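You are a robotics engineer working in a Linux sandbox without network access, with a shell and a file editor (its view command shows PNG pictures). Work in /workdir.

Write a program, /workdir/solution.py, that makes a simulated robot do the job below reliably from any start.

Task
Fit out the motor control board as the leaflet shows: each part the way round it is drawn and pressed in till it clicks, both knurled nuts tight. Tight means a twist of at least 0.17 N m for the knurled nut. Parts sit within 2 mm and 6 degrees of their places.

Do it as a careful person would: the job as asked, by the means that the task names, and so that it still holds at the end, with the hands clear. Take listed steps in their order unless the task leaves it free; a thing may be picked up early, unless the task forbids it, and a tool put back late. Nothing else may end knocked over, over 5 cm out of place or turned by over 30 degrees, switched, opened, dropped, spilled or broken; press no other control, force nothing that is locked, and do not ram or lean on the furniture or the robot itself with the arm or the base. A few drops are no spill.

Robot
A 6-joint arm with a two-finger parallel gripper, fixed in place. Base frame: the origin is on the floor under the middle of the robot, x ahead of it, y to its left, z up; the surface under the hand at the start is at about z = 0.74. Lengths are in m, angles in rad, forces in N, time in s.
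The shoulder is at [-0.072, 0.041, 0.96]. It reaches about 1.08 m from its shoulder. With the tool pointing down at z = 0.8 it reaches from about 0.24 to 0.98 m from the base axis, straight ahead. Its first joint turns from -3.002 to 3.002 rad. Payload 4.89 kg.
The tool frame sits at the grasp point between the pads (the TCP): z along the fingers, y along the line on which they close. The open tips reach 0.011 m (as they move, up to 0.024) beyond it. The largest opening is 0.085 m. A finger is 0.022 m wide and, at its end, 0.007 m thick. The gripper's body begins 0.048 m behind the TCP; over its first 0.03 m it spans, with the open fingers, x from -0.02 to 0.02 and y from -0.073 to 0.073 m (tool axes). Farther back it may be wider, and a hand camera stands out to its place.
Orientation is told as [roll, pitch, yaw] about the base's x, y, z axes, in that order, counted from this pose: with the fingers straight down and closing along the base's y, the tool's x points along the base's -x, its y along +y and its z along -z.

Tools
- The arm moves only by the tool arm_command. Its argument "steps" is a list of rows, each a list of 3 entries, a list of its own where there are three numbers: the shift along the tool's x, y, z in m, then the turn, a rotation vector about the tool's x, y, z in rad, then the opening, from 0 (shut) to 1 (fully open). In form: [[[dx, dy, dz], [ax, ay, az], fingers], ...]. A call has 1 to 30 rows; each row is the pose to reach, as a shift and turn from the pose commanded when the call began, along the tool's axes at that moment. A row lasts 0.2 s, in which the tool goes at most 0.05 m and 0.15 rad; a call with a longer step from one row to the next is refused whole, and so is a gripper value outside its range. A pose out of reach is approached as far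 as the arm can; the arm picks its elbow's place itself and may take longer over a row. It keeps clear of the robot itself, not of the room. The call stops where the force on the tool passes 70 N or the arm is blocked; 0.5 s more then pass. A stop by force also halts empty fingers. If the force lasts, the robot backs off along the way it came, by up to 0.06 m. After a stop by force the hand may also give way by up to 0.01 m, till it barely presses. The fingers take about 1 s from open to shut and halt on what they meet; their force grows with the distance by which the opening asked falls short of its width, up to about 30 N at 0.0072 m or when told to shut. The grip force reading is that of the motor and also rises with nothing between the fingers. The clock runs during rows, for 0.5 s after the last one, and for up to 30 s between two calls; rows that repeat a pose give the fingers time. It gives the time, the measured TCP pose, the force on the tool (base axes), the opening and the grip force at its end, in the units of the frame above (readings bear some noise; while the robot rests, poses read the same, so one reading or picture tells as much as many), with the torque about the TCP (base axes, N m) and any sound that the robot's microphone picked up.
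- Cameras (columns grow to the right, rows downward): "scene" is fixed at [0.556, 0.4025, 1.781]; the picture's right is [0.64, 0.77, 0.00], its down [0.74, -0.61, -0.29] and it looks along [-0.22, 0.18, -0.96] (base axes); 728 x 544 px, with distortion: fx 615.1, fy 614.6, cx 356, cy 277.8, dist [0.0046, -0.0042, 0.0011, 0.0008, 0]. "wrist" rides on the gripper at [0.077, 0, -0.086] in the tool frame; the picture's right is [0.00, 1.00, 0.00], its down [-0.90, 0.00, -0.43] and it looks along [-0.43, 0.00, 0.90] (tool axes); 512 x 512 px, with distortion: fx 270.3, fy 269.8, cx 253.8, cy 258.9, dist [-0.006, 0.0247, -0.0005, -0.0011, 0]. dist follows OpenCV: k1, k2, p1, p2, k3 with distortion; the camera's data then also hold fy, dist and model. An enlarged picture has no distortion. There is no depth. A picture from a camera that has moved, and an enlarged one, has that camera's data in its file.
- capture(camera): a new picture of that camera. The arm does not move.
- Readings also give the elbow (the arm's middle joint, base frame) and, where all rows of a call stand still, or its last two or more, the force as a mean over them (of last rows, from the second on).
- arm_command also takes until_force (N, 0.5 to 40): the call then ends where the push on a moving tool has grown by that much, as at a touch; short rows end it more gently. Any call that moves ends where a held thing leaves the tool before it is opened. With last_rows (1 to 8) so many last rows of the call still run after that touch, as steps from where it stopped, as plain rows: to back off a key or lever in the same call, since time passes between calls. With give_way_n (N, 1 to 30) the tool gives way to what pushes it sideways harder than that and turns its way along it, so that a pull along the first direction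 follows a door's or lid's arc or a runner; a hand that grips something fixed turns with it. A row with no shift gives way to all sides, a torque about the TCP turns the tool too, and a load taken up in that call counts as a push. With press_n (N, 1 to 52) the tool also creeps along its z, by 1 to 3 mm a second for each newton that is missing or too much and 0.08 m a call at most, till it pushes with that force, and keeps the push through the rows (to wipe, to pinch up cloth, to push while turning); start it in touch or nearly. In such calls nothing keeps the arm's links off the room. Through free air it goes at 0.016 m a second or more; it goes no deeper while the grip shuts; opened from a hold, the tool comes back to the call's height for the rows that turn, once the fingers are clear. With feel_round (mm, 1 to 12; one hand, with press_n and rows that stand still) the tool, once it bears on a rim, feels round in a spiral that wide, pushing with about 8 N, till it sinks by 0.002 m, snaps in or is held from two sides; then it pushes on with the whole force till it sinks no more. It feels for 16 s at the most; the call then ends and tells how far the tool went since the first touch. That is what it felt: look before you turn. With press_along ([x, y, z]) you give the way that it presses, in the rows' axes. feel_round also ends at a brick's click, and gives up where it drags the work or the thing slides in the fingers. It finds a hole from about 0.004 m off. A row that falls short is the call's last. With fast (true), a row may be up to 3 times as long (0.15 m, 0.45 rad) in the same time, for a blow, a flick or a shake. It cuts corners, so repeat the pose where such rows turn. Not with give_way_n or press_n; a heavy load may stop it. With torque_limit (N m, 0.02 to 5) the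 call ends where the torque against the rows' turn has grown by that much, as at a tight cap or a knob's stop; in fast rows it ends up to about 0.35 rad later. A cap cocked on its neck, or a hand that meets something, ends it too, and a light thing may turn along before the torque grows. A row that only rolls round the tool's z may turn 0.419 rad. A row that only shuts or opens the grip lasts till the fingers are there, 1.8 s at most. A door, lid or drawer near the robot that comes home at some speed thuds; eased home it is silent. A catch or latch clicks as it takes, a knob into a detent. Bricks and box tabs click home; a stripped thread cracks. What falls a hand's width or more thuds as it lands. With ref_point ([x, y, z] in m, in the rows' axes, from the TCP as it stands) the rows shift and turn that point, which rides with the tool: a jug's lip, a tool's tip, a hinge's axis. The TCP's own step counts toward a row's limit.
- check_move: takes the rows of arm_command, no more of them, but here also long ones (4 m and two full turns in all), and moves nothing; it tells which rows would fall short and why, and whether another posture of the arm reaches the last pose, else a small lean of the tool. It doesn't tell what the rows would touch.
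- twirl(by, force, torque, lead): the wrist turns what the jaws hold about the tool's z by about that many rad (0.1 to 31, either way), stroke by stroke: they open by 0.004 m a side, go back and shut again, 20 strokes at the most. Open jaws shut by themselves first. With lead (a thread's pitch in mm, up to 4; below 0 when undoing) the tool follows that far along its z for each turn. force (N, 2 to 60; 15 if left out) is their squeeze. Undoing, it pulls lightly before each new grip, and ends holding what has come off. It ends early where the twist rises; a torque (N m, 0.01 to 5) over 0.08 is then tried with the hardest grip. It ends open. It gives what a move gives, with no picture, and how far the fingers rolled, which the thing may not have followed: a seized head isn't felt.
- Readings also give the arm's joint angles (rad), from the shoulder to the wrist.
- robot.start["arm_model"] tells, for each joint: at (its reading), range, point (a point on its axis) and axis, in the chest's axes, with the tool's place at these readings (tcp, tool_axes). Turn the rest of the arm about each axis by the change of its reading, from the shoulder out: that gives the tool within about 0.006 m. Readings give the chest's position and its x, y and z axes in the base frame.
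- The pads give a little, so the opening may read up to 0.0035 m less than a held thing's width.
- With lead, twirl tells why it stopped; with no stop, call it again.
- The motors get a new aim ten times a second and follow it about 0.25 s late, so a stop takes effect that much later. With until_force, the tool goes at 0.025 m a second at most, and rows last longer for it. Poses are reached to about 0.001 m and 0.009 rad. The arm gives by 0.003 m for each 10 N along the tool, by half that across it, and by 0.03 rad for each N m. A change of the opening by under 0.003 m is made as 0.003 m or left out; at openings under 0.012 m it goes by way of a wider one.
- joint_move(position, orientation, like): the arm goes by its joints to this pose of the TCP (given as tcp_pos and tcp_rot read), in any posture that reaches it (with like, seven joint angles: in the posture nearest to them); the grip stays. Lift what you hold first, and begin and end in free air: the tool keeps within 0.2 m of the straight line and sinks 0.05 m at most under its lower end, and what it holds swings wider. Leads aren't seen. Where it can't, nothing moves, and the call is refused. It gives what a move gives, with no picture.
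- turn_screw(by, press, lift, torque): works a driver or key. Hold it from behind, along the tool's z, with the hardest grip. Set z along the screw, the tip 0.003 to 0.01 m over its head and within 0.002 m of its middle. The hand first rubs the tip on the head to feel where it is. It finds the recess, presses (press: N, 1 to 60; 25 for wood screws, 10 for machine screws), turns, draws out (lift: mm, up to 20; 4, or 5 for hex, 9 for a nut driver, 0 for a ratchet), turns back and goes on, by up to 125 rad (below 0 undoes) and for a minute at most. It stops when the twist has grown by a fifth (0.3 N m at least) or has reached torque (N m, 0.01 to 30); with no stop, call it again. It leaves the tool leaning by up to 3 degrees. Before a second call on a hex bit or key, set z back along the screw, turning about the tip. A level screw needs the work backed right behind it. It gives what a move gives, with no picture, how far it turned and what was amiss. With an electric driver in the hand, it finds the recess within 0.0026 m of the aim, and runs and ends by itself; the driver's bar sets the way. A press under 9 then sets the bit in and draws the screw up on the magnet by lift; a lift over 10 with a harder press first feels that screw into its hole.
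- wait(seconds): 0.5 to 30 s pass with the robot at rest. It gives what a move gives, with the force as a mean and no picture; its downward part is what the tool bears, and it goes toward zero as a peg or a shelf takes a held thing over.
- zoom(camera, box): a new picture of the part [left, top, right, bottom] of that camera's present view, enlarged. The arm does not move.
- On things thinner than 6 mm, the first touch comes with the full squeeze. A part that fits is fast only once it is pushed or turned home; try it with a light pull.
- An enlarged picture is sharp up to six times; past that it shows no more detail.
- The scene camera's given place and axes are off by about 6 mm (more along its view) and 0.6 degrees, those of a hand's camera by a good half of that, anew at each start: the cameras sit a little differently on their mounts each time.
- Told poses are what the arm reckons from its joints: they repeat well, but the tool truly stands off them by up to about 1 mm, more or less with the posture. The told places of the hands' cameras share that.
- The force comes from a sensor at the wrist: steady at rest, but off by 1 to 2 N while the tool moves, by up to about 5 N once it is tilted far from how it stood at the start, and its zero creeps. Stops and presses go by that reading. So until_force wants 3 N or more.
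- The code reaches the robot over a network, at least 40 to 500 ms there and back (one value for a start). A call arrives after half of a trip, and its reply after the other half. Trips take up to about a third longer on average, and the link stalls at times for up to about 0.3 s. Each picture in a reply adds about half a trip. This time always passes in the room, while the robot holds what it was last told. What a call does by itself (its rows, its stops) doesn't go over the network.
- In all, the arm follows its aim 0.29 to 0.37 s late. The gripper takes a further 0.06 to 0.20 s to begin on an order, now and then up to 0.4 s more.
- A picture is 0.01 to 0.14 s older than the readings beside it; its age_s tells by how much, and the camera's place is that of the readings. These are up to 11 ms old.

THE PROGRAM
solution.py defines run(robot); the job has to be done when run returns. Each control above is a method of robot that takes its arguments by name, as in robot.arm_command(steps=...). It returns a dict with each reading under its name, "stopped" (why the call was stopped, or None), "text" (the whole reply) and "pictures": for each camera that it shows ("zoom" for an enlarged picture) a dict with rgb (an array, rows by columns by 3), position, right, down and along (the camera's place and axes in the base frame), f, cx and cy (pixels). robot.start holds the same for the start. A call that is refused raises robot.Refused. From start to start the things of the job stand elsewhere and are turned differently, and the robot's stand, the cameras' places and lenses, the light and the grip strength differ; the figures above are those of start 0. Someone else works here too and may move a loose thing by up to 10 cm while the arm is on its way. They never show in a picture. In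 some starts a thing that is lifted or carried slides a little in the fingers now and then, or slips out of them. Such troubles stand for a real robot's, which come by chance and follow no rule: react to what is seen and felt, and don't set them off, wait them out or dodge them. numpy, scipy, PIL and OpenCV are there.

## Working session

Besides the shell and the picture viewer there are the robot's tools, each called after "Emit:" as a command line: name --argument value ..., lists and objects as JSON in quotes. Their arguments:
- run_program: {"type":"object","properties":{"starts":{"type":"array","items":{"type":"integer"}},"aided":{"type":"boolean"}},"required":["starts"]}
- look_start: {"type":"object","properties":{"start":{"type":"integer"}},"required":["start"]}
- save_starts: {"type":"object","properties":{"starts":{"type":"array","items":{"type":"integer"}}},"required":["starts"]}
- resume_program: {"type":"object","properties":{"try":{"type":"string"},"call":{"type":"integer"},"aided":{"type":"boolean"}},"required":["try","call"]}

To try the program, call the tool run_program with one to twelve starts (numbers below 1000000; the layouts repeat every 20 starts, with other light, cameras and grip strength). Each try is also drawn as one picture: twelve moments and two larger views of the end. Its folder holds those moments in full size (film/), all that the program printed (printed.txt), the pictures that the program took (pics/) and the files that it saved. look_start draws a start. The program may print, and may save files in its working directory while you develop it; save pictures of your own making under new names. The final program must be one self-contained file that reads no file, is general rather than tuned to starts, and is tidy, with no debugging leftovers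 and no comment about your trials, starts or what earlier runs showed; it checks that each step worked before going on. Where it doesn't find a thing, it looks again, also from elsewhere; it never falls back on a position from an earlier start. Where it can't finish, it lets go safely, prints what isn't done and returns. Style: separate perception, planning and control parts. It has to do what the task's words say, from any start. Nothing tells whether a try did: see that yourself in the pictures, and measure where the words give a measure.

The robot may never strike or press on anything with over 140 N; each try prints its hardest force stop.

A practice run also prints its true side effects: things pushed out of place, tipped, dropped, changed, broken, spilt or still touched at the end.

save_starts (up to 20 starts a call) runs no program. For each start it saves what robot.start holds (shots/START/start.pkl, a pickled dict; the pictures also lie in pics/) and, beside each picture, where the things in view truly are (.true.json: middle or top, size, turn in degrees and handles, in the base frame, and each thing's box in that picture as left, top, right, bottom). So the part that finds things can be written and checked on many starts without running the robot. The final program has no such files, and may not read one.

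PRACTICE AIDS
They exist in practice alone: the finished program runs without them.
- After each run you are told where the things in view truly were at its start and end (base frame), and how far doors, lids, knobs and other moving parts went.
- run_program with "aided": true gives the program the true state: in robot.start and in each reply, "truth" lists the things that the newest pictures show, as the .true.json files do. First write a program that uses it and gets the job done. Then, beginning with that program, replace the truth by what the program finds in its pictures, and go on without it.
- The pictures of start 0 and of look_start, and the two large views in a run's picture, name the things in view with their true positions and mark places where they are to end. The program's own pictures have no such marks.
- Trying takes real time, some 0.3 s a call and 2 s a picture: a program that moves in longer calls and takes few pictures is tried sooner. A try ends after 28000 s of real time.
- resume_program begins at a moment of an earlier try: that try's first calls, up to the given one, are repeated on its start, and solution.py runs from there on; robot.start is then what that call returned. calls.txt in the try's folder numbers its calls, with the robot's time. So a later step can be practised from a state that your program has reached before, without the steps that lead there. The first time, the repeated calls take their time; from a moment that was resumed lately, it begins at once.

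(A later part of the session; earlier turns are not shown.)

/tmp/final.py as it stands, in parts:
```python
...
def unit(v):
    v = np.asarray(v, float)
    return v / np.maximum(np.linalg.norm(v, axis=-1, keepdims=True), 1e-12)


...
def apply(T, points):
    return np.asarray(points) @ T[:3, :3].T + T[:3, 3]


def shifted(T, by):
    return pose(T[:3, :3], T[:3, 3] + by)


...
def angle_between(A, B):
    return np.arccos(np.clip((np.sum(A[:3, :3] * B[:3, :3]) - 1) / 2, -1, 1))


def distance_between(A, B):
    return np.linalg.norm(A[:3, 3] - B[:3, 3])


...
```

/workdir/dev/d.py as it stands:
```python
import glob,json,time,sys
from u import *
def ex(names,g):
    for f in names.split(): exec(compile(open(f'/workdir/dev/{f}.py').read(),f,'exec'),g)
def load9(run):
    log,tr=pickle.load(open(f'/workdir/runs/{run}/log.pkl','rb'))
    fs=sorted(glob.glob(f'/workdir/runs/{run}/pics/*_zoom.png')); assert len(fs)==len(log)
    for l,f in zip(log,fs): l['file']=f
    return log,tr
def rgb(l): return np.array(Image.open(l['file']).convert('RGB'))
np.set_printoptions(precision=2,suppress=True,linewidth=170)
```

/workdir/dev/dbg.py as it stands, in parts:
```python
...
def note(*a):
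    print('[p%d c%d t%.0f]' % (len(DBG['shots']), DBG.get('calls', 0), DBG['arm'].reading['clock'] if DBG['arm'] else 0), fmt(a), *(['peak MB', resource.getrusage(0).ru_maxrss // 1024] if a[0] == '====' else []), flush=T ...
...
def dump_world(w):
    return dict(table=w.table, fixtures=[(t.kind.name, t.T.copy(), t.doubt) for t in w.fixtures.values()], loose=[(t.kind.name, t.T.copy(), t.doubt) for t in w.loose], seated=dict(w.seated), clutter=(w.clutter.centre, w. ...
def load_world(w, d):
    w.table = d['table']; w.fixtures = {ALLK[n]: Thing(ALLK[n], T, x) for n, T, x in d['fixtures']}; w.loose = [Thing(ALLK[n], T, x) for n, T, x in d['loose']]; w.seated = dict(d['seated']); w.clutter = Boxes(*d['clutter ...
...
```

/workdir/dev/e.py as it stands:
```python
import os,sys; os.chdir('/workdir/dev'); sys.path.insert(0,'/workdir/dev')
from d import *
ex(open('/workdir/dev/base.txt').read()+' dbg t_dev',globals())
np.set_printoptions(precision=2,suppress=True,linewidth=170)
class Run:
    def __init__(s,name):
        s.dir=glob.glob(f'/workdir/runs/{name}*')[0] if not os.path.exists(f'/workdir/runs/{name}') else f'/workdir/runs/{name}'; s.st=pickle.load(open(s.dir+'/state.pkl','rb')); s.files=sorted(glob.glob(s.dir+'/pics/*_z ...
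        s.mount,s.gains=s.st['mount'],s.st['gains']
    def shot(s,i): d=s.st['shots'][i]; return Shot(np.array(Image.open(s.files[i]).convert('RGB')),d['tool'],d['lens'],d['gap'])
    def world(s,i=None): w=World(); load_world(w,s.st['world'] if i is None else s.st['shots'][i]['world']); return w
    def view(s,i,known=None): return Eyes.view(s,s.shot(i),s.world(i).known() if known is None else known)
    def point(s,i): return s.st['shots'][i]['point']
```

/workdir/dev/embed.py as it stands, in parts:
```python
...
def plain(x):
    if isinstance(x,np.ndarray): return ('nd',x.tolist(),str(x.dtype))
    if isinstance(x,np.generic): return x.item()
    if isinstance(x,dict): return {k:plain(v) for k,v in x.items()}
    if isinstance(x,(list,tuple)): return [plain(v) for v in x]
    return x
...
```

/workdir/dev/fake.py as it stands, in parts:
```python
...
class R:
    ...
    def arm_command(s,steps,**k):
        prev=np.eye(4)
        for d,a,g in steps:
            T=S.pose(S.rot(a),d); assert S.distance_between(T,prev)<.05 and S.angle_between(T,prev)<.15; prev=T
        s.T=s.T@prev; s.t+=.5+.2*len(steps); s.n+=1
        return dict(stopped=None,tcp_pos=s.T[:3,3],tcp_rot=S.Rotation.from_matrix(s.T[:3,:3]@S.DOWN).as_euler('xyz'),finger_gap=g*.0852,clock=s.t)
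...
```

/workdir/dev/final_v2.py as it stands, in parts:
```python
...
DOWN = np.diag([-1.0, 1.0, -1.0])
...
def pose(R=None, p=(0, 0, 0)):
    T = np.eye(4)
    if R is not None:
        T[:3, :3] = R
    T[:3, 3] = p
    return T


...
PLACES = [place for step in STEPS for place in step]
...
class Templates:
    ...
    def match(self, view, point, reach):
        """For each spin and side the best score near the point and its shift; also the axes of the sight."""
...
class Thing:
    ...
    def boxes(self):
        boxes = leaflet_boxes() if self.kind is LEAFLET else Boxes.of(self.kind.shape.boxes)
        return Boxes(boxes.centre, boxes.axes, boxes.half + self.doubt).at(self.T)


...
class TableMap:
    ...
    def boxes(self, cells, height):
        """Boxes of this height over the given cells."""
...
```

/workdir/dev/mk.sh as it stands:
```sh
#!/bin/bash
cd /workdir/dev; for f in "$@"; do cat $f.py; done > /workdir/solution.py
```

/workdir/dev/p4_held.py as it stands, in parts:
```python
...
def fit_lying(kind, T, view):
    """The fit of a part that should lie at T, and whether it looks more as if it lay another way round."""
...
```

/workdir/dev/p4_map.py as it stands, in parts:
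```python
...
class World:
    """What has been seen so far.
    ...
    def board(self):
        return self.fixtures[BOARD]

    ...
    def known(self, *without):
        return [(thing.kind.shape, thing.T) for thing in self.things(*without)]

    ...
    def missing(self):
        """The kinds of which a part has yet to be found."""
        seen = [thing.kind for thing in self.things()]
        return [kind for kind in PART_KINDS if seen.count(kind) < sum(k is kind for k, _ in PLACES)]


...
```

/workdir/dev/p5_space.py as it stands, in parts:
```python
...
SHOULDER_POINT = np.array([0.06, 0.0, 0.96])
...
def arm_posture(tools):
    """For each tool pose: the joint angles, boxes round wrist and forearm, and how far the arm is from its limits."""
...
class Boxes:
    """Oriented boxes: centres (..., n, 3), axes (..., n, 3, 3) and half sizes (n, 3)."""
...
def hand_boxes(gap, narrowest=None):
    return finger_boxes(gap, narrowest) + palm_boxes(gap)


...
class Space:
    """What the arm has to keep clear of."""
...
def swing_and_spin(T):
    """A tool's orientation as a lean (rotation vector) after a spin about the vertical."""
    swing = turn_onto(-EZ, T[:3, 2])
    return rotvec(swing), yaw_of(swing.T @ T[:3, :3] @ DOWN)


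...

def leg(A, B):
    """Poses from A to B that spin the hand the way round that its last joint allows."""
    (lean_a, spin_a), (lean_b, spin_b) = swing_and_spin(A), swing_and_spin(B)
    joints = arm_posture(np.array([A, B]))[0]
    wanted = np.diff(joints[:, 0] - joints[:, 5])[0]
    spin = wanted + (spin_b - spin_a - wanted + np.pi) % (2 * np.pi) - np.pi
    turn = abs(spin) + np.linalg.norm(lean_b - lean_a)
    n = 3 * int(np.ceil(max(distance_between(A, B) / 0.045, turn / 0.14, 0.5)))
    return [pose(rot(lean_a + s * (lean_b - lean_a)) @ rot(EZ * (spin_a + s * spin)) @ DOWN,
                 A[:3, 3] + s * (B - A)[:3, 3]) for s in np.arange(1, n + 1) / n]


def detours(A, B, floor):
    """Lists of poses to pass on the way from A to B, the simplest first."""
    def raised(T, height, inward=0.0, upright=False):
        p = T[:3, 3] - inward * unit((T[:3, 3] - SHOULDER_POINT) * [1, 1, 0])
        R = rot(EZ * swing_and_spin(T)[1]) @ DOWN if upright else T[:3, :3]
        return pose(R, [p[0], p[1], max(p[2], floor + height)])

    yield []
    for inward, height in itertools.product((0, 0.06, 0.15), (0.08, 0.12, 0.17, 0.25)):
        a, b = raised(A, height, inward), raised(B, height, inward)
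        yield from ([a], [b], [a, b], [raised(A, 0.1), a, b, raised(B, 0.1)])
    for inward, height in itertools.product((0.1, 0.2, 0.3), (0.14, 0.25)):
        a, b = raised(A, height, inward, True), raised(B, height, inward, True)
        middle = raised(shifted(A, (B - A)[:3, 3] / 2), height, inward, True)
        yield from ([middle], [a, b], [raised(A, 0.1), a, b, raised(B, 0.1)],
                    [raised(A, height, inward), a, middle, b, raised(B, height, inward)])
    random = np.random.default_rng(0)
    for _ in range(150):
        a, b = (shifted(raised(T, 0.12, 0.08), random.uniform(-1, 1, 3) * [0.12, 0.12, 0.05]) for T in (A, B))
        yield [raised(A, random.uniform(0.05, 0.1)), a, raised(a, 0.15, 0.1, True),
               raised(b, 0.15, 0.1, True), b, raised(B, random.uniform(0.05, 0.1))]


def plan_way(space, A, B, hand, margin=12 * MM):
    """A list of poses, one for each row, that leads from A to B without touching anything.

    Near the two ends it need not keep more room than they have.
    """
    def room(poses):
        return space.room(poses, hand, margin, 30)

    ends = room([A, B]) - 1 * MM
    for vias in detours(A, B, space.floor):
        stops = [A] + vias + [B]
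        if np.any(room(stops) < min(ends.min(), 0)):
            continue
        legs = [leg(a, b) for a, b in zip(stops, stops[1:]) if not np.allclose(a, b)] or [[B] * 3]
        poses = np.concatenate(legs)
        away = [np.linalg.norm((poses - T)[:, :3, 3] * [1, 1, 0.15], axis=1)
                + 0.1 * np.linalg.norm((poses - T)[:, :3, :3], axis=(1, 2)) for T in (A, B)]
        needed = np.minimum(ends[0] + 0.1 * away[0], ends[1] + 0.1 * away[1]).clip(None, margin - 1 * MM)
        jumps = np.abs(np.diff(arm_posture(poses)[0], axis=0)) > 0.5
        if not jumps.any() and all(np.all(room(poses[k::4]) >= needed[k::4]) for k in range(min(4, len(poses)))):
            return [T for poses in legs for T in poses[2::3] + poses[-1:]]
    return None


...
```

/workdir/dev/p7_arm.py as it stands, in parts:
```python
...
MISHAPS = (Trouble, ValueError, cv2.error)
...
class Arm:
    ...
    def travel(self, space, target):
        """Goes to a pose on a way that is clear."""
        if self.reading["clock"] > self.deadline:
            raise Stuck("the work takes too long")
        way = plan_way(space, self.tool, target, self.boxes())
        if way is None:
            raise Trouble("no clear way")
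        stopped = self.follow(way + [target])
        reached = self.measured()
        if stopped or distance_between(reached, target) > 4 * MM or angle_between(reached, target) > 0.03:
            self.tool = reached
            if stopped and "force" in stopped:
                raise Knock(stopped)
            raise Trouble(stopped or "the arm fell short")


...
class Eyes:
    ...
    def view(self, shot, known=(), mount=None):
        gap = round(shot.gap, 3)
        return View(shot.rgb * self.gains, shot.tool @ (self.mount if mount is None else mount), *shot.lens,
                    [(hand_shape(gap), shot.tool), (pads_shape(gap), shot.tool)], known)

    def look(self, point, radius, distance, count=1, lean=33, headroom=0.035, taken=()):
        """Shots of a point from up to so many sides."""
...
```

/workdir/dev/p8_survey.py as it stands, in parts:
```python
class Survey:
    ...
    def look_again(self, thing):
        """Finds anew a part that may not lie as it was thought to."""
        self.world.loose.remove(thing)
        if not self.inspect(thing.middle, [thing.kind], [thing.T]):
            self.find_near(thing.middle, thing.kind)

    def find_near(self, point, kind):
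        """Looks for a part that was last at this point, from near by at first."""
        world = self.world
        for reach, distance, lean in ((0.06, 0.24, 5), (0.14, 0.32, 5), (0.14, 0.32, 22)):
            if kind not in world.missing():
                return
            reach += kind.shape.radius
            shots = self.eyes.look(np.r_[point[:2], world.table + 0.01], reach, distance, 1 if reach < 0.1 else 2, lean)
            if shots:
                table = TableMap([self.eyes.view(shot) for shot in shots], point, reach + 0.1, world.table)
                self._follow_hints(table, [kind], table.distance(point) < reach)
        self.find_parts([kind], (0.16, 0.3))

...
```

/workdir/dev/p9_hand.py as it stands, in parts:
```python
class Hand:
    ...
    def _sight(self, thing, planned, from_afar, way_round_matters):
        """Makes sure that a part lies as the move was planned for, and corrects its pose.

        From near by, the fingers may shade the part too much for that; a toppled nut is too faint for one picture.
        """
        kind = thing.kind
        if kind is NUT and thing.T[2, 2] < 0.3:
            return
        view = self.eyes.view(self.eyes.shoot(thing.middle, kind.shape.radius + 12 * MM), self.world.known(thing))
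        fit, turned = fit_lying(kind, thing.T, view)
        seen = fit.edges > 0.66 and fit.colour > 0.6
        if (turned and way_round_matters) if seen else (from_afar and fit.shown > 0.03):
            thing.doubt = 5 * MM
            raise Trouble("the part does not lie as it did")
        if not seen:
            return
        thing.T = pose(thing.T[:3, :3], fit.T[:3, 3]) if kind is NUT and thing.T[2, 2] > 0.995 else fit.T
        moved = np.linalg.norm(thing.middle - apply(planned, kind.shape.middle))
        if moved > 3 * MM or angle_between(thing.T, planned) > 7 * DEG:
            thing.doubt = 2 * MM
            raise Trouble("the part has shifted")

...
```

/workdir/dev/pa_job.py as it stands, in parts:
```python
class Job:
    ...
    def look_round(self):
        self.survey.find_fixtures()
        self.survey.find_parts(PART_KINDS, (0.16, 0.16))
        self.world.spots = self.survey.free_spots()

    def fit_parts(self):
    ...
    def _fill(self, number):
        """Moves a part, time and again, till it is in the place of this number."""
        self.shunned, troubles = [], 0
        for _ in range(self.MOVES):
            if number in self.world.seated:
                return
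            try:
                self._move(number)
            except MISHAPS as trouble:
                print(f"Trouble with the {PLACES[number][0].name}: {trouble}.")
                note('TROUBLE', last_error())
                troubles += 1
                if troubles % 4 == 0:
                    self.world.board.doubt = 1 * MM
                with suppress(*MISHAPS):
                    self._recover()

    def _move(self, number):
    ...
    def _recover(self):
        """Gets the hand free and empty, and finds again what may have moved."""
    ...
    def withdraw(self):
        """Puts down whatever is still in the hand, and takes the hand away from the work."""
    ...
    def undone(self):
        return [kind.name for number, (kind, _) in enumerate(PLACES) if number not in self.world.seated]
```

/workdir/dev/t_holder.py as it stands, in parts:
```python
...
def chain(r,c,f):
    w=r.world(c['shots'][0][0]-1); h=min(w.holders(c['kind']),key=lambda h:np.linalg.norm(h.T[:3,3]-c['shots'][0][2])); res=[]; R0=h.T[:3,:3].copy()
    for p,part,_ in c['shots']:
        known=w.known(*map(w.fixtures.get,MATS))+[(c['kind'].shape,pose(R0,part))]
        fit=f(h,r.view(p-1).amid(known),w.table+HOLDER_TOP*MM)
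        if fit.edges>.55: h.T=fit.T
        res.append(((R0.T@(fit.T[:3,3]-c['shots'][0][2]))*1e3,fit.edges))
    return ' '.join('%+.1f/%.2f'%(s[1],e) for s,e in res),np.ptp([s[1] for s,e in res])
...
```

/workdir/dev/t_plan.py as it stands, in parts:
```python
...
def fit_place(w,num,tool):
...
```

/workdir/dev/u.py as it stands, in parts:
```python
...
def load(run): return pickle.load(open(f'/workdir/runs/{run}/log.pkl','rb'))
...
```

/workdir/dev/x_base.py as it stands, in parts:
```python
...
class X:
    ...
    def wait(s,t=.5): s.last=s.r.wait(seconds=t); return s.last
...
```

```bash
cd /workdir/dev; cat > mk84.py <<'E'
import pickle,sys
rows=pickle.load(open('/tmp/c84.pkl','rb')); rows=rows[:1]+rows+rows[-1:]
open('/workdir/solution.py','w').write(f'''
import numpy as np, os
ROWS={rows!r}
OPEN={float(sys.argv[1])}; LOW={float(sys.argv[2])}
def run(robot):
    SIDE=(os.urandom(1)[0]/255-.5)*.03
    steps=[[[p[0],p[1]+SIDE*min(k,4)/4,p[2]+LOW],r,OPEN/85.2] for k,(p,r) in enumerate(ROWS)]
    r=robot.arm_command(steps=steps)
    print('open',OPEN,'side %.3f'%SIDE,r['stopped'],r['tcp_pos'],r['finger_gap'],r['grasp_force'],r.get('heard'))
    r=robot.wait(seconds=2); print(r.get('heard'),r['finger_gap'])
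''')
E
python3 mk84.py 0 0
```

```text
(no output)
```

Emit:
resume_program --try "024_start84" --call 235

```text
start 84: the program ran to its end; ended at 534 s after 2 calls; force stops 0; side effects: pcb driver3 is still touched; picture: runs/033_start84/film.png
truly, at the start (base frame, m): control board chassis middle [0.749, 0.274, 0.771], turned 4.0 degrees; fan bridge middle [0.834, -0.085, 0.755], turned -150.0 degrees; motor driver middle [0.647, 0.635, 0.751], turned -30.0 degrees; terminal block middle [0.619, 0.394, 0.746], turned -124.0 degrees; motor driver middle [0.635, 0.561, 0.751], turned -66.0 degrees; terminal block middle [0.783, 0.583, 0.754], turned 145.0 degrees; motor driver middle [0.704, 0.376, 0.748], turned 83.0 degrees; terminal block middle [0.832, 0.544, 0.754], turned -32.0 degrees; motor driver middle [0.706, 0.519, 0.756], turned 109.0 degrees; terminal block middle [0.83, 0.431, 0.754], turned 7.0 degrees; flat fuse middle [0.653, 0.075, 0.742], turned 68.0 degrees; flat fuse middle [0.683, 0.121, 0.746], turned -91.0 degrees; flat fuse middle [0.718, -0.056, 0.75], turned 75.0 degrees; relay middle [0.861, 0.107, 0.761], turned 54.0 degrees; processor card middle [0.866, 0.576, 0.761], turned -90.0 degrees; radio card middle [0.865, 0.475, 0.768], turned -90.0 degrees
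truly, at the end (base frame, m): control board chassis middle [0.749, 0.274, 0.771], turned 4.0 degrees; fan bridge middle [0.834, -0.085, 0.755], turned -150.0 degrees; motor driver middle [0.647, 0.635, 0.751], turned -30.0 degrees; terminal block middle [0.619, 0.394, 0.746], turned -124.0 degrees; motor driver middle [0.635, 0.561, 0.751], turned -66.0 degrees; terminal block middle [0.783, 0.583, 0.754], turned 145.0 degrees; motor driver middle [0.681, 0.275, 0.767], turned 4.0 degrees; terminal block middle [0.832, 0.544, 0.754], turned -32.0 degrees; motor driver middle [0.708, 0.285, 0.833], turned 4.0 degrees; terminal block middle [0.83, 0.431, 0.754], turned 8.0 degrees; flat fuse middle [0.683, 0.121, 0.746], turned -91.0 degrees; flat fuse middle [0.718, -0.056, 0.75], turned 75.0 degrees; relay middle [0.861, 0.107, 0.761], turned 54.0 degrees; processor card middle [0.866, 0.576, 0.761], turned -90.0 degrees; radio card middle [0.865, 0.475, 0.768], turned -90.0 degrees; knurled nut middle [0.758, 0.003, 0.755], turned 19.0 degrees
open 0.0 side 0.010 None [0.7073, 0.2849, 0.8579] 0.0119 28.0 None
None 0.0119
```

Emit:
resume_program --try "024_start84" --call 235

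```text
start 84: the program ran to its end; ended at 534 s after 2 calls; force stops 0; side effects: pcb driver3 is still touched; picture: runs/034_start84/film.png
truly, at the start (base frame, m): control board chassis middle [0.749, 0.274, 0.771], turned 4.0 degrees; fan bridge middle [0.834, -0.085, 0.755], turned -150.0 degrees; motor driver middle [0.647, 0.635, 0.751], turned -30.0 degrees; terminal block middle [0.619, 0.394, 0.746], turned -124.0 degrees; motor driver middle [0.635, 0.561, 0.751], turned -66.0 degrees; terminal block middle [0.783, 0.583, 0.754], turned 145.0 degrees; motor driver middle [0.704, 0.376, 0.748], turned 83.0 degrees; terminal block middle [0.832, 0.544, 0.754], turned -32.0 degrees; motor driver middle [0.706, 0.519, 0.756], turned 109.0 degrees; terminal block middle [0.83, 0.431, 0.754], turned 7.0 degrees; flat fuse middle [0.653, 0.075, 0.742], turned 68.0 degrees; flat fuse middle [0.683, 0.121, 0.746], turned -91.0 degrees; flat fuse middle [0.718, -0.056, 0.75], turned 75.0 degrees; relay middle [0.861, 0.107, 0.761], turned 54.0 degrees; processor card middle [0.866, 0.576, 0.761], turned -90.0 degrees; radio card middle [0.865, 0.475, 0.768], turned -90.0 degrees
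truly, at the end (base frame, m): control board chassis middle [0.749, 0.274, 0.771], turned 4.0 degrees; fan bridge middle [0.834, -0.085, 0.755], turned -150.0 degrees; motor driver middle [0.647, 0.635, 0.751], turned -30.0 degrees; terminal block middle [0.619, 0.394, 0.746], turned -124.0 degrees; motor driver middle [0.635, 0.561, 0.751], turned -66.0 degrees; terminal block middle [0.783, 0.583, 0.754], turned 145.0 degrees; motor driver middle [0.681, 0.275, 0.767], turned 4.0 degrees; terminal block middle [0.832, 0.544, 0.754], turned -32.0 degrees; motor driver middle [0.715, 0.273, 0.833], turned 4.0 degrees; terminal block middle [0.83, 0.431, 0.754], turned 8.0 degrees; flat fuse middle [0.683, 0.121, 0.746], turned -91.0 degrees; flat fuse middle [0.718, -0.056, 0.75], turned 75.0 degrees; relay middle [0.861, 0.107, 0.761], turned 54.0 degrees; processor card middle [0.866, 0.576, 0.761], turned -90.0 degrees; radio card middle [0.865, 0.475, 0.768], turned -90.0 degrees; knurled nut middle [0.918, 0.009, 0.749], turned -52.0 degrees
open 0.0 side -0.004 None [0.7146, 0.2725, 0.8575] 0.0119 28.0 None
None 0.0119
```

Emit:
resume_program --try "024_start84" --call 235

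```text
start 84: the program ran to its end; ended at 534 s after 2 calls; force stops 0; side effects: pcb driver3 is still touched; picture: runs/035_start84/film.png
truly, at the start (base frame, m): control board chassis middle [0.749, 0.274, 0.771], turned 4.0 degrees; fan bridge middle [0.834, -0.085, 0.755], turned -150.0 degrees; motor driver middle [0.647, 0.635, 0.751], turned -30.0 degrees; terminal block middle [0.619, 0.394, 0.746], turned -124.0 degrees; motor driver middle [0.635, 0.561, 0.751], turned -66.0 degrees; terminal block middle [0.783, 0.583, 0.754], turned 145.0 degrees; motor driver middle [0.704, 0.376, 0.748], turned 83.0 degrees; terminal block middle [0.832, 0.544, 0.754], turned -32.0 degrees; motor driver middle [0.706, 0.519, 0.756], turned 109.0 degrees; terminal block middle [0.83, 0.431, 0.754], turned 7.0 degrees; flat fuse middle [0.653, 0.075, 0.742], turned 68.0 degrees; flat fuse middle [0.683, 0.121, 0.746], turned -91.0 degrees; flat fuse middle [0.718, -0.056, 0.75], turned 75.0 degrees; relay middle [0.861, 0.107, 0.761], turned 54.0 degrees; processor card middle [0.866, 0.576, 0.761], turned -90.0 degrees; radio card middle [0.865, 0.475, 0.768], turned -90.0 degrees
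truly, at the end (base frame, m): control board chassis middle [0.749, 0.274, 0.771], turned 4.0 degrees; fan bridge middle [0.834, -0.085, 0.755], turned -150.0 degrees; motor driver middle [0.647, 0.635, 0.751], turned -30.0 degrees; terminal block middle [0.619, 0.394, 0.746], turned -124.0 degrees; motor driver middle [0.635, 0.561, 0.751], turned -66.0 degrees; terminal block middle [0.783, 0.583, 0.754], turned 145.0 degrees; motor driver middle [0.681, 0.275, 0.767], turned 4.0 degrees; terminal block middle [0.832, 0.544, 0.754], turned -32.0 degrees; motor driver middle [0.709, 0.282, 0.833], turned 4.0 degrees; terminal block middle [0.83, 0.431, 0.754], turned 8.0 degrees; flat fuse middle [0.683, 0.121, 0.746], turned -91.0 degrees; flat fuse middle [0.718, -0.056, 0.75], turned 75.0 degrees; relay middle [0.861, 0.107, 0.761], turned 54.0 degrees; processor card middle [0.866, 0.576, 0.761], turned -90.0 degrees; radio card middle [0.865, 0.475, 0.768], turned -90.0 degrees; knurled nut middle [0.758, 0.003, 0.755], turned 19.0 degrees
open 0.0 side 0.007 None [0.7088, 0.2822, 0.8577] 0.0119 28.0 None
None 0.0119
```

Emit:
resume_program --try "024_start84" --call 235

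```text
start 84: the program ran to its end; ended at 534 s after 2 calls; force stops 0; side effects: pcb driver3 is still touched; picture: runs/036_start84/film.png
truly, at the start (base frame, m): control board chassis middle [0.749, 0.274, 0.771], turned 4.0 degrees; fan bridge middle [0.834, -0.085, 0.755], turned -150.0 degrees; motor driver middle [0.647, 0.635, 0.751], turned -30.0 degrees; terminal block middle [0.619, 0.394, 0.746], turned -124.0 degrees; motor driver middle [0.635, 0.561, 0.751], turned -66.0 degrees; terminal block middle [0.783, 0.583, 0.754], turned 145.0 degrees; motor driver middle [0.704, 0.376, 0.748], turned 83.0 degrees; terminal block middle [0.832, 0.544, 0.754], turned -32.0 degrees; motor driver middle [0.706, 0.519, 0.756], turned 109.0 degrees; terminal block middle [0.83, 0.431, 0.754], turned 7.0 degrees; flat fuse middle [0.653, 0.075, 0.742], turned 68.0 degrees; flat fuse middle [0.683, 0.121, 0.746], turned -91.0 degrees; flat fuse middle [0.718, -0.056, 0.75], turned 75.0 degrees; relay middle [0.861, 0.107, 0.761], turned 54.0 degrees; processor card middle [0.866, 0.576, 0.761], turned -90.0 degrees; radio card middle [0.865, 0.475, 0.768], turned -90.0 degrees
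truly, at the end (base frame, m): control board chassis middle [0.749, 0.274, 0.771], turned 4.0 degrees; fan bridge middle [0.834, -0.085, 0.755], turned -150.0 degrees; motor driver middle [0.647, 0.635, 0.751], turned -30.0 degrees; terminal block middle [0.619, 0.394, 0.746], turned -124.0 degrees; motor driver middle [0.635, 0.561, 0.751], turned -66.0 degrees; terminal block middle [0.783, 0.583, 0.754], turned 145.0 degrees; motor driver middle [0.681, 0.275, 0.767], turned 4.0 degrees; terminal block middle [0.832, 0.544, 0.754], turned -32.0 degrees; motor driver middle [0.716, 0.271, 0.833], turned 4.0 degrees; terminal block middle [0.83, 0.431, 0.754], turned 8.0 degrees; flat fuse middle [0.683, 0.121, 0.746], turned -91.0 degrees; flat fuse middle [0.718, -0.056, 0.75], turned 75.0 degrees; relay middle [0.861, 0.107, 0.761], turned 54.0 degrees; processor card middle [0.866, 0.576, 0.761], turned -90.0 degrees; radio card middle [0.865, 0.475, 0.768], turned -90.0 degrees; knurled nut middle [0.918, 0.009, 0.749], turned -52.0 degrees
open 0.0 side -0.006 None [0.7149, 0.2709, 0.8576] 0.0119 28.0 None
None 0.0119
```

```bash
cd /workdir/dev; cp final_v2.py ../solution.py; cat > t_carry.py <<'E'
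import sys; A=sys.argv[1:]; sys.argv=sys.argv[:1]
exec(open('/workdir/dev/t_plan.py').read())
import re
CAR=[]
_way=way
def way(w,A_,B,boxes,tag,without=()):
    if tag=='carry': CAR.append((dump_world(w),A_,B,(boxes.centre,boxes.axes,boxes.half)))
    return ''
for n in A:
    r=Run(n); first=next(int(re.match(r'\[p(\d+)',l)[1]) for l in open(r.dir+'/notes.txt') if '====' in l)
    w=r.world(first); w.spots=r.st['spots']; tool=pose(DOWN,[.5,.3,1.]); T0=time.time(); N=0; CAR.clear()
    for num in range(len(PLACES)):
        l,k,tool=fit_place(w,num,tool); N+=k
    print(n,N,'%.0fs'%(time.time()-T0),flush=True)
    pickle.dump(CAR,open(f'/tmp/car_{n}.pkl','wb'))
E
export OMP_NUM_THREADS=1; (python3 t_carry.py 024_start95 024_start84 024_start76 024_start71 024_start81 > /tmp/c1.txt 2>&1 &) ; python3 t_carry.py 024_start82 024_start86 024_start88 024_start90 024_start94; sleep 5; cat /tmp/c1.txt
```

```text
024_start82 35 45s
024_start86 34 21s
024_start88 31 21s
024_start90 36 22s
024_start94 34 23s
024_start95 33 20s
024_start84 31 17s
024_start76 33 34s
024_start71 31 20s
024_start81 30 16s
```

```bash
cd /workdir/dev; cat > t_carry2.py <<'E'
exec(open('/workdir/dev/e.py').read())
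rows=[]; t0=time.time(); per=[]
for f in sorted(glob.glob('/tmp/car_*.pkl')):
    for d,A,B,b in pickle.load(open(f,'rb')):
        w=World(); load_world(w,d); boxes=Boxes(*b); t1=time.time()
        p=plan_way(Space(w),A,B,boxes)
        if p is None: print('none'); continue
        p=np.array(p); part=boxes.centre[len(hand_boxes(.01).centre):].mean(0)
        P=np.array([apply(T,part) for T in p]); h=P[:,2]-w.table
        ends=[apply(T,part)[2]-w.table for T in (A,B)]
        rows+=list(h); per.append((len(p),ends[0],ends[1],h.max(),h.mean(),distance_between(A,B),angle_between(A,B)/DEG,time.time()-t1))
rows=np.array(rows); per=np.array(per)
print(len(per),'carries',len(rows),'rows; time %.0f'%(time.time()-t0),'slowest',per[:,7].max())
print('part height pct 25 50 75 90 97',np.percentile(rows,[25,50,75,90,97])*1e3,'mean',rows.mean()*1e3)
for lo,hi in ((0,.06),(.06,.08),(.08,.1),(.1,.12),(.12,.16),(.16,1)): print(lo,hi,((rows>=lo)&(rows<hi)).sum())
ex_=per[:,3]-per[:,1:3].max(1)
print('over ends pct',np.percentile(ex_,[25,50,75,90,97])*1e3)
for r in per[np.argsort(-per[:,4]*per[:,0])[:25]]: print(int(r[0]),r[1:6]*1e3,int(r[6]))
E
OMP_NUM_THREADS=1 python3 t_carry2.py; grep -n "POST_TOP\b.*=\|^SEAT\|HOLDER_TOP.*=" p2_models.py
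```

```text
328 carries 5943 rows; time 6 slowest 0.33165597915649414
part height pct 25 50 75 90 97 [ 48.91  60.73  81.77  96.12 110.76] mean 67.09242359384373
0 0.06 2919
0.06 0.08 1295
0.08 0.1 1264
0.1 0.12 387
0.12 0.16 67
0.16 1 11
over ends pct [-0.    0.    8.62 20.11 55.34]
52 [ 42.49  42.49 145.44 124.01 450.98] 166
45 [ 55.57  50.83 110.76 101.27 327.62] 140
47 [ 50.83  81.63  94.12  93.59 203.61] 25
47 [ 50.83  81.62  94.12  93.59 174.16] 25
44 [ 53.01  46.82 106.18  96.57 198.01] 144
42 [ 50.59  50.83 111.69 101.11 263.97] 157
41 [ 55.54  50.83 112.15 101.59 300.94] 161
27 [ 42.44  80.49 228.09 149.99 377.75] 123
42 [ 55.95  48.34 106.85  95.66 273.64] 170
45 [ 50.83  81.65  94.12  87.88 233.74] 25
38 [ 55.71  50.83 109.08  97.93 254.67] 179
36 [ 48.86  81.55  95.33  93.61 183.99] 151
37 [ 63.97  84.88  95.18  90.03 243.51] 93
40 [ 47.68  50.83 112.15  79.52 156.69] 161
40 [ 47.61  50.83 111.86  79.5   57.49] 162
34 [ 42.38  80.47 112.55  91.52 270.08] 166
38 [ 55.55  50.83 110.45  79.   325.41] 177
39 [ 49.12  48.64 106.56  76.14   6.4 ] 180
38 [ 55.54  50.83 107.59  77.4  258.29] 168
35 [ 53.67 110.7  110.7   83.77 157.28] 92
49 [ 42.49  73.2   73.2   54.53 179.91] 101
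33 [ 45.62 110.64 110.64  80.11 355.18] 107
28 [ 42.39  42.38 145.26  93.6  445.77] 127
39 [ 50.83  81.57  81.57  66.99 217.6 ] 60
31 [ 53.69 110.7  110.7   84.06 139.79] 127
74:PCB_TOP, SOCKET_HEIGHT, MAT_TOP, HOLDER_TOP = 14.0, 8.7, 8.0, 16.4
75:SEAT, SHOULDER, POST_TOP = PCB_TOP + SOCKET_HEIGHT, PCB_TOP + 32.2, PCB_TOP + 50
```

```bash
cd /workdir/dev; python3 - <<'E'
s=open('p5_space.py').read()
old=s[s.index('def leg(A, B):'):s.index('    yield []\n')]
new='''def course(A, B):
    """The leans and spins at both ends, the way round that the arm's last joint allows, and the rows it takes."""
    (lean_a, spin_a), (lean_b, spin_b) = swing_and_spin(A), swing_and_spin(B)
    joints = arm_posture(np.array([A, B]))[0]
    wanted = np.diff(joints[:, 0] - joints[:, 5])[0]
    spin = wanted + (spin_b - spin_a - wanted + np.pi) % (2 * np.pi) - np.pi
    turn = abs(spin) + np.linalg.norm(lean_b - lean_a)
    return lean_a, lean_b, spin_a, spin, int(np.ceil(max(distance_between(A, B) / 0.045, turn / 0.14, 0.5)))


def leg(A, B):
    """Poses from A to B, three for each row."""
    lean_a, lean_b, spin_a, spin, rows = course(A, B)
    return [pose(rot(lean_a + s * (lean_b - lean_a)) @ rot(EZ * (spin_a + s * spin)) @ DOWN,
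                 A[:3, 3] + s * (B - A)[:3, 3]) for s in np.arange(1, 3 * rows + 1) / (3 * rows)]


def uprighted(T):
    return pose(rot(EZ * swing_and_spin(T)[1]) @ DOWN, T[:3, 3])


def low_detours(A, B, floor):
    """Lists of poses to pass with a load, those first on which it would fall the least far."""
    def level(T, share, height):
        return pose(T[:3, :3], np.r_[(A + share * (B - A))[:2, 3], floor + height])

    def risk(vias):
        stops = [A] + vias + [B]
        return sum((course(a, b)[-1] + 1) * np.mean((np.linspace(a[2, 3], b[2, 3], 5) - floor) ** 3)
                   for a, b in zip(stops, stops[1:]))

    lowest = max(min(A[2, 3], B[2, 3]) - floor, 55 * MM)
    ways = [[]]
    for height in np.arange(lowest, 0.13, 14 * MM):
        for a, b in ((A, B), (uprighted(A), uprighted(B))):
            first = level(a, 0, max(height, A[2, 3] - floor))
            ways += [[first], [level(a, 0.4, height)]]
            for share in (0.4, 0.7, 1):
                ways += [[level(b, share, height)], [first, level(b, share, height)]]
    return sorted(ways, key=risk)


def detours(A, B, floor):
    """Lists of poses to pass on the way from A to B, the simplest first."""
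    def raised(T, height, inward=0.0, upright=False):
        p = T[:3, 3] - inward * unit((T[:3, 3] - SHOULDER_POINT) * [1, 1, 0])
        return pose((uprighted(T) if upright else T)[:3, :3], [p[0], p[1], max(p[2], floor + height)])

'''
s=s.replace(old,new)
s=s.replace("def plan_way(space, A, B, hand, margin=12 * MM):","def plan_way(space, A, B, hand, laden=False, margin=12 * MM):")
s=s.replace("    for vias in detours(A, B, space.floor):","    for vias in itertools.chain(low_detours(A, B, space.floor) if laden else (), detours(A, B, space.floor)):")
open('p5_space.py','w').write(s)
s=open('t_carry2.py').read().replace("p=plan_way(Space(w),A,B,boxes)","p=plan_way(Space(w),A,B,boxes,True)")
open('t_carry2.py','w').write(s)
E
OMP_NUM_THREADS=1 python3 t_carry2.py
```

```text
328 carries 6251 rows; time 34 slowest 0.6508097648620605
part height pct 25 50 75 90 97 [46.76 50.32 58.83 81.52 98.31] mean 56.54861451074149
0 0.06 4759
0.06 0.08 700
0.08 0.1 615
0.1 0.12 99
0.12 0.16 67
0.16 1 11
over ends pct [-0.    0.    0.   10.32 20.88]
52 [ 42.49  42.49 145.44 124.01 450.98] 166
27 [ 42.44  80.49 228.09 149.99 377.75] 123
48 [ 50.83  81.65  92.83  74.07 233.74] 25
47 [ 50.83  81.63  92.83  73.79 203.61] 25
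47 [ 50.83  81.62  92.83  73.79 174.16] 25
37 [ 63.97  84.88  91.98  79.11 243.51] 93
36 [ 42.38  80.47  80.47  75.42 270.08] 166
35 [ 55.59  47.53 103.53  75.64 247.08] 117
34 [ 53.33 104.54 104.54  77.43 356.  ] 120
28 [ 42.39  42.38 145.26  93.6  445.77] 127
35 [ 48.86  81.55  91.01  72.88 183.99] 151
33 [ 43.33 104.52 104.52  73.85 179.5 ] 150
42 [ 46.43  46.43  63.24  57.64 412.03] 98
51 [ 42.49  73.2   73.2   45.8  179.91] 101
31 [ 53.65 110.7  110.7   75.04 340.42] 171
19 [ 52.17 104.54 145.33 122.13 363.64] 105
39 [ 45.62 110.64 110.64  59.31 355.18] 107
43 [ 50.83  81.57  81.57  52.97 217.6 ] 60
39 [ 53.67 110.7  110.7   58.01 157.28] 92
28 [ 42.45  80.43 101.37  74.84 512.45] 178
35 [ 53.69 110.7  110.7   58.62 139.79] 127
41 [ 53.74  47.88  53.43  48.95 310.21] 119
41 [ 46.82  77.07  77.07  48.3  143.95] 60
34 [ 53.65 110.73 110.73  57.73 206.12] 122
30 [ 50.98  43.33  85.33  65.35 452.33] 128
```

```bash
cd /workdir/dev; cat > t_carry3.py <<'E'
exec(open('/workdir/dev/e.py').read())
for laden in (False,True):
  dips=[]; arm_=[]
  for f in sorted(glob.glob('/tmp/car_*.pkl')):
    for d,A,B,b in pickle.load(open(f,'rb')):
        w=World(); load_world(w,d); boxes=Boxes(*b)
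        p=np.array(plan_way(Space(w),A,B,boxes,laden))
        low=boxes.at(p).lowest()-w.table; e=boxes.at(np.array([A,B])).lowest().min()-w.table
        dips.append((low.min(),e)); arm_.append(arm_posture(p)[1].lowest().min()-w.table)
  dips=np.array(dips); print(laden,'lowest pct',np.percentile(dips[:,0],[1,3,10,25,50])*1e3,'ends',np.percentile(dips[:,1],[1,3,10,25,50])*1e3,'arm',np.percentile(arm_,[1,3,10,25,50])*1e3)
E
OMP_NUM_THREADS=1 python3 t_carry3.py
```

```text
False lowest pct [26.06 26.24 29.71 35.25 41.04] ends [39.81 40.   40.   40.01 40.04] arm [ 56.48  66.52 104.46 134.59 254.  ]
True lowest pct [25.46 26.2  28.01 32.47 40.  ] ends [39.81 40.   40.   40.01 40.04] arm [ 45.6   52.65 102.3  132.94 254.17]
```

```bash
cd /workdir/dev; grep -n "class World" -A62 p4_map.py p4_held.py p4_search.py p3_fit.py p4_cal.py p2_models.py | cut -d- -f3- | head -90; grep -n "def fit_lying" -A22 p*.py | cut -d- -f3-; grep -n "def strange_area" -A14 p*.py | cut -d- -f3-; cat xr.py | head -50
```

```text
p4_map.py:18:class World:
    """What has been seen so far.

    seated maps the number of a place on the board to the part's pose there; spots are free points on the table.
    """

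    def __init__(self):
        self.table = TABLE_HEIGHT
        self.fixtures, self.loose, self.seated = {}, [], {}
        self.clutter, self.spots = Boxes.of([]), []

    @property
    def board(self):
        return self.fixtures[BOARD]

    def things(self, *without):
        """All things but the given ones, which for parts on the board are given by number."""
        mounted = [Thing(PLACES[n][0], self.board.T @ T) for n, T in self.seated.items() if n not in without]
        return [thing for thing in (*self.fixtures.values(), *mounted, *self.loose) if thing not in without]

    def holders(self, kind):
        return [Thing(holder, self.fixtures[mat].T @ T)
                for holder, mat, T in HOLDERS.get(kind, ()) if mat in self.fixtures]

    def known(self, *without):
        return [(thing.kind.shape, thing.T) for thing in self.things(*without)]

    def add(self, kind, T):
        """Adds a loose part; one that all but touches the table or a mat is taken to lie on it."""
        low = apply(T, kind.shape.corners)[:, 2].min() - self.table
        rise = min((-low, MAT_TOP * MM - low), key=abs)
        T = shifted(T, EZ * rise * (abs(rise) < 1.5 * MM))
        self.loose.append(Thing(kind, levelled(T) if kind is NUT else T))
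        return self.loose[-1]

    def missing(self):
        """The kinds of which a part has yet to be found."""
        seen = [thing.kind for thing in self.things()]
        return [kind for kind in PART_KINDS if seen.count(kind) < sum(k is kind for k, _ in PLACES)]


class TableMap:
    """A grid on the table, and what some views from above show in each of its cells."""
    PITCH = 4 * MM

    def __init__(self, views, centre, reach, table):
        self.views, self.table = views, table
        steps = np.arange(-reach, reach, self.PITCH)
        xs, ys = np.meshgrid(centre[0] + steps, centre[1] + steps)
        self.points = np.stack([xs, ys, np.full(xs.shape, table + 0.01)], -1)
        self.pixels = [view.project(self.points).astype(np.float32) for view in views]
        self.weights = [(view.shows(self.points, 2) * unit(view.eye - self.points)[..., 2] ** 12).astype(np.float32)
                        for view in views]
        self.seen = np.sum(self.weights, 0) > 0
        self.expect([])

    def expect(self, known):
        self.views = [view.amid(known) for view in self.views]

    def gather(self, image_of, blur=1.5 * MM, over_leaflet=True):
        """The mean over the views of an image made from each."""
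        total, weights = 0, 1e-9
        for view, uv, weight in zip(self.views, self.pixels, self.weights):
p4_held.py:13:def fit_lying(kind, T, view):
    """The fit of a part that should lie at T, and whether it looks more as if it lay another way round."""
    information = stiffness(np.array([1.5, 1.5, 0.4]) * MM, [0.008, 0.008, 0.04])
    fit = judge(kind, T, view, (4, 2.5, 1.5, 1), information)
    others = [judge(kind, other, view, (2.5, 1.5, 1), information) for other in lookalikes(kind, fit.T)[:7]]
    note('sight', fit, (fit.T - T)[:3, 3], angle_between(fit.T, T) / DEG, max([merit(o) for o in others], default=0) - merit(fit))
    return fit, any(merit(other) > merit(fit) + 0.5 for other in others)


def level_edge_support(kind, T, view):
    """How well the picture bears out those edges of a held part that a slide in the jaws would displace."""
    pixel = 1.3 * grain(kind)
    edges = Edges(kind.shape, T, view.around(apply(T, kind.shape.middle), kind.shape.radius + 9 * pixel, pixel))
    edges.weight = edges.weight * edges.across[:, 1] ** 2
    return edges.support()


def fit_in_jaws(kind, T, view, tool, gap, leeway):
    """The fit of a held part that was at T, to within the leeway.

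    One picture tells little of depth and of a turn between the pads, so these are kept unless the part has slid.
    """
    middle = apply(T, kind.shape.middle)
p4_search.py:111:def strange_area(view, point, radius=20 * MM):
    """How much of what a view shows round a point is not the backdrop."""
    crop = view.around(point, radius, 0.5 * MM)
    return np.sum(ANY_COLOUR[crop.cells] > crop.background) * (crop.to_camera(point)[2] / crop.f) ** 2


def on_edge(kind, T):
    """Poses of a nut that stands on its rim near T; its templates only know how it looks when it lies flat."""
    turns = [rot(EZ * a * DEG) @ rot(EY * np.pi / 2) for a in range(0, 360, 30) if kind is NUT]
    return [pose(R, apply(T, kind.shape.middle) - R @ kind.shape.middle) for R in turns]


def identify(kinds, views, point, floor, hunches=()):
    """Which of these kinds of part lies near the point, and its fit, or None. Hunches are poses to try as well."""
    rough = [(*templates(kind).candidates(views, point, min(0.9 * kind.shape.radius, 22 * MM), 12), kind)

def run(robot):
    robot.start=dict(robot.start,pictures=robot.capture(camera="wrist")["pictures"])
    job=Job(robot); w=job.world
    job.arm.shift(0.15*EZ); job.arm.set_gap(FULL_GAP)
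    job.survey.find_fixtures()
    w.seated={n:PLACES[n][1] for n in range(14)}
    job.survey.find_parts(PART_KINDS,(0.16,0.16)); w.spots=job.survey.free_spots()
    first=14
    job._review()
    for n in (14,15,16): job._fill(n)
    job._review()
    job.withdraw(); print(job.undone())
```

```bash
cd /workdir/dev; python3 - <<'E'
s=open('p8_survey.py').read()
s=s.replace('''    def find_near(self, point, kind):''','''    def check_round(self, point, reach=0.15):
        """Looks whether the loose parts round a point still lie as they did, and finds anew those that do not."""
        world = self.world
        for thing in [thing for thing in world.loose if np.linalg.norm((thing.middle - point)[:2]) < reach]:
            for shot in () if thing.doubt else self.eyes.look(thing.middle, thing.kind.shape.radius + 16 * MM, 0.19):
                fit, _ = fit_lying(thing.kind, thing.T, self.eyes.view(shot, world.known(thing)))
                if not plain(fit) or distance_between(fit.T, thing.T) > 3 * MM:
                    self.look_again(thing)

    def find_near(self, point, kind):''')
open('p8_survey.py','w').write(s)
s=open('p4_held.py').read()
s=s.replace('''def level_edge_support(''','''def plain(fit):
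    """Whether a fit of a lying part leaves no doubt that it is there."""
    return fit.edges > 0.66 and fit.colour > 0.6


def level_edge_support(''')
open('p4_held.py','w').write(s)
s=open('p9_hand.py').read()
s=s.replace("        seen = fit.edges > 0.66 and fit.colour > 0.6\n","        seen = plain(fit)\n")
open('p9_hand.py','w').write(s)
s=open('pa_job.py').read()
s=s.replace('''                troubles += 1
                if troubles % 4 == 0:
                    self.world.board.doubt = 1 * MM
                with suppress(*MISHAPS):
                    self._recover()
''','''                troubles, point = troubles + 1, self.arm.tool[:3, 3]
                if troubles % 4 == 0:
                    self.world.board.doubt = 1 * MM
                with suppress(*MISHAPS):
                    self._recover()
                    if troubles % 4 == 2:
                        self.survey.check_round(point)
''')
open('pa_job.py','w').write(s)
s=open('p7_arm.py').read()
s=s.replace("way = plan_way(space, self.tool, target, self.boxes())","way = plan_way(space, self.tool, target, self.boxes(), laden=len(self.load.centre) > 0)")
open('p7_arm.py','w').write(s)
E
grep -n "plain\b" p*.py | head; grep -n "def course\|def level\b\|def level(\|uprighted\|def risk\|\bcourse\b" p*.py; grep -n "def levelled" -A8 p*.py
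```

```text
p4_held.py:22:def plain(fit):
p4_map.py:153:        plain = ndimage.binary_opening(self.seen & (self.strange() < 0.3), np.ones((4, 4)))
p4_map.py:154:        return ndimage.binary_fill_holes(ndimage.binary_closing(plain, np.ones((9, 9))))
p8_survey.py:129:                if not plain(fit) or distance_between(fit.T, thing.T) > 3 * MM:
p9_hand.py:52:        seen = plain(fit)
p5_space.py:185:def course(A, B):
p5_space.py:197:    lean_a, lean_b, spin_a, spin, rows = course(A, B)
p5_space.py:202:def uprighted(T):
p5_space.py:208:    def level(T, share, height):
p5_space.py:211:    def risk(vias):
p5_space.py:213:        return sum((course(a, b)[-1] + 1) * np.mean((np.linspace(a[2, 3], b[2, 3], 5) - floor) ** 3)
p5_space.py:219:        for a, b in ((A, B), (uprighted(A), uprighted(B))):
p5_space.py:231:        return pose((uprighted(T) if upright else T)[:3, :3], [p[0], p[1], max(p[2], floor + height)])
p4_search.py:134:def levelled(T):
p4_search.py-135-    """The pose of a round part, spun about its axis so that its y axis is level."""
p4_search.py-136-    return T @ pose(rot(EZ * np.arctan2(T[2, 1], T[2, 0])))
```

```bash
cd /workdir/dev; sed -i 's/^def plain(fit)/def evident(fit)/' p4_held.py; sed -i 's/not plain(fit)/not evident(fit)/' p8_survey.py; sed -i 's/seen = plain(fit)/seen = evident(fit)/' p9_hand.py
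cat > xs.py <<'E'

def run(robot):
    job = Job(robot); w = job.world
    try:
        job.look_round()
        true = {}
        for kind, by in ((RELAY, [.04, .03, 0]), (PLACES[5][0], [.012, -.01, 0])):
            t = next(t for t in w.loose if t.kind is kind); note('STALE', kind.name, t.middle); t.T = shifted(t.T, by)
        before = list(w.loose)
        job.survey.check_round(w.board.T[:3, 3], 1.0)
        print('looked again at', [t.kind.name for t in before if t not in w.loose], 'missing', [k.name for k in w.missing()])
        job.fit_parts()
    except (*MISHAPS, Stuck) as trouble:
        print(f"Stopped, since {trouble}.")
    job.withdraw()
    print(job.undone())
E
./mk.sh $(cat base.txt) xs dbg xf; python3 -c "import ast;ast.parse(open('/workdir/solution.py').read())"
```

```text
(no output)
```

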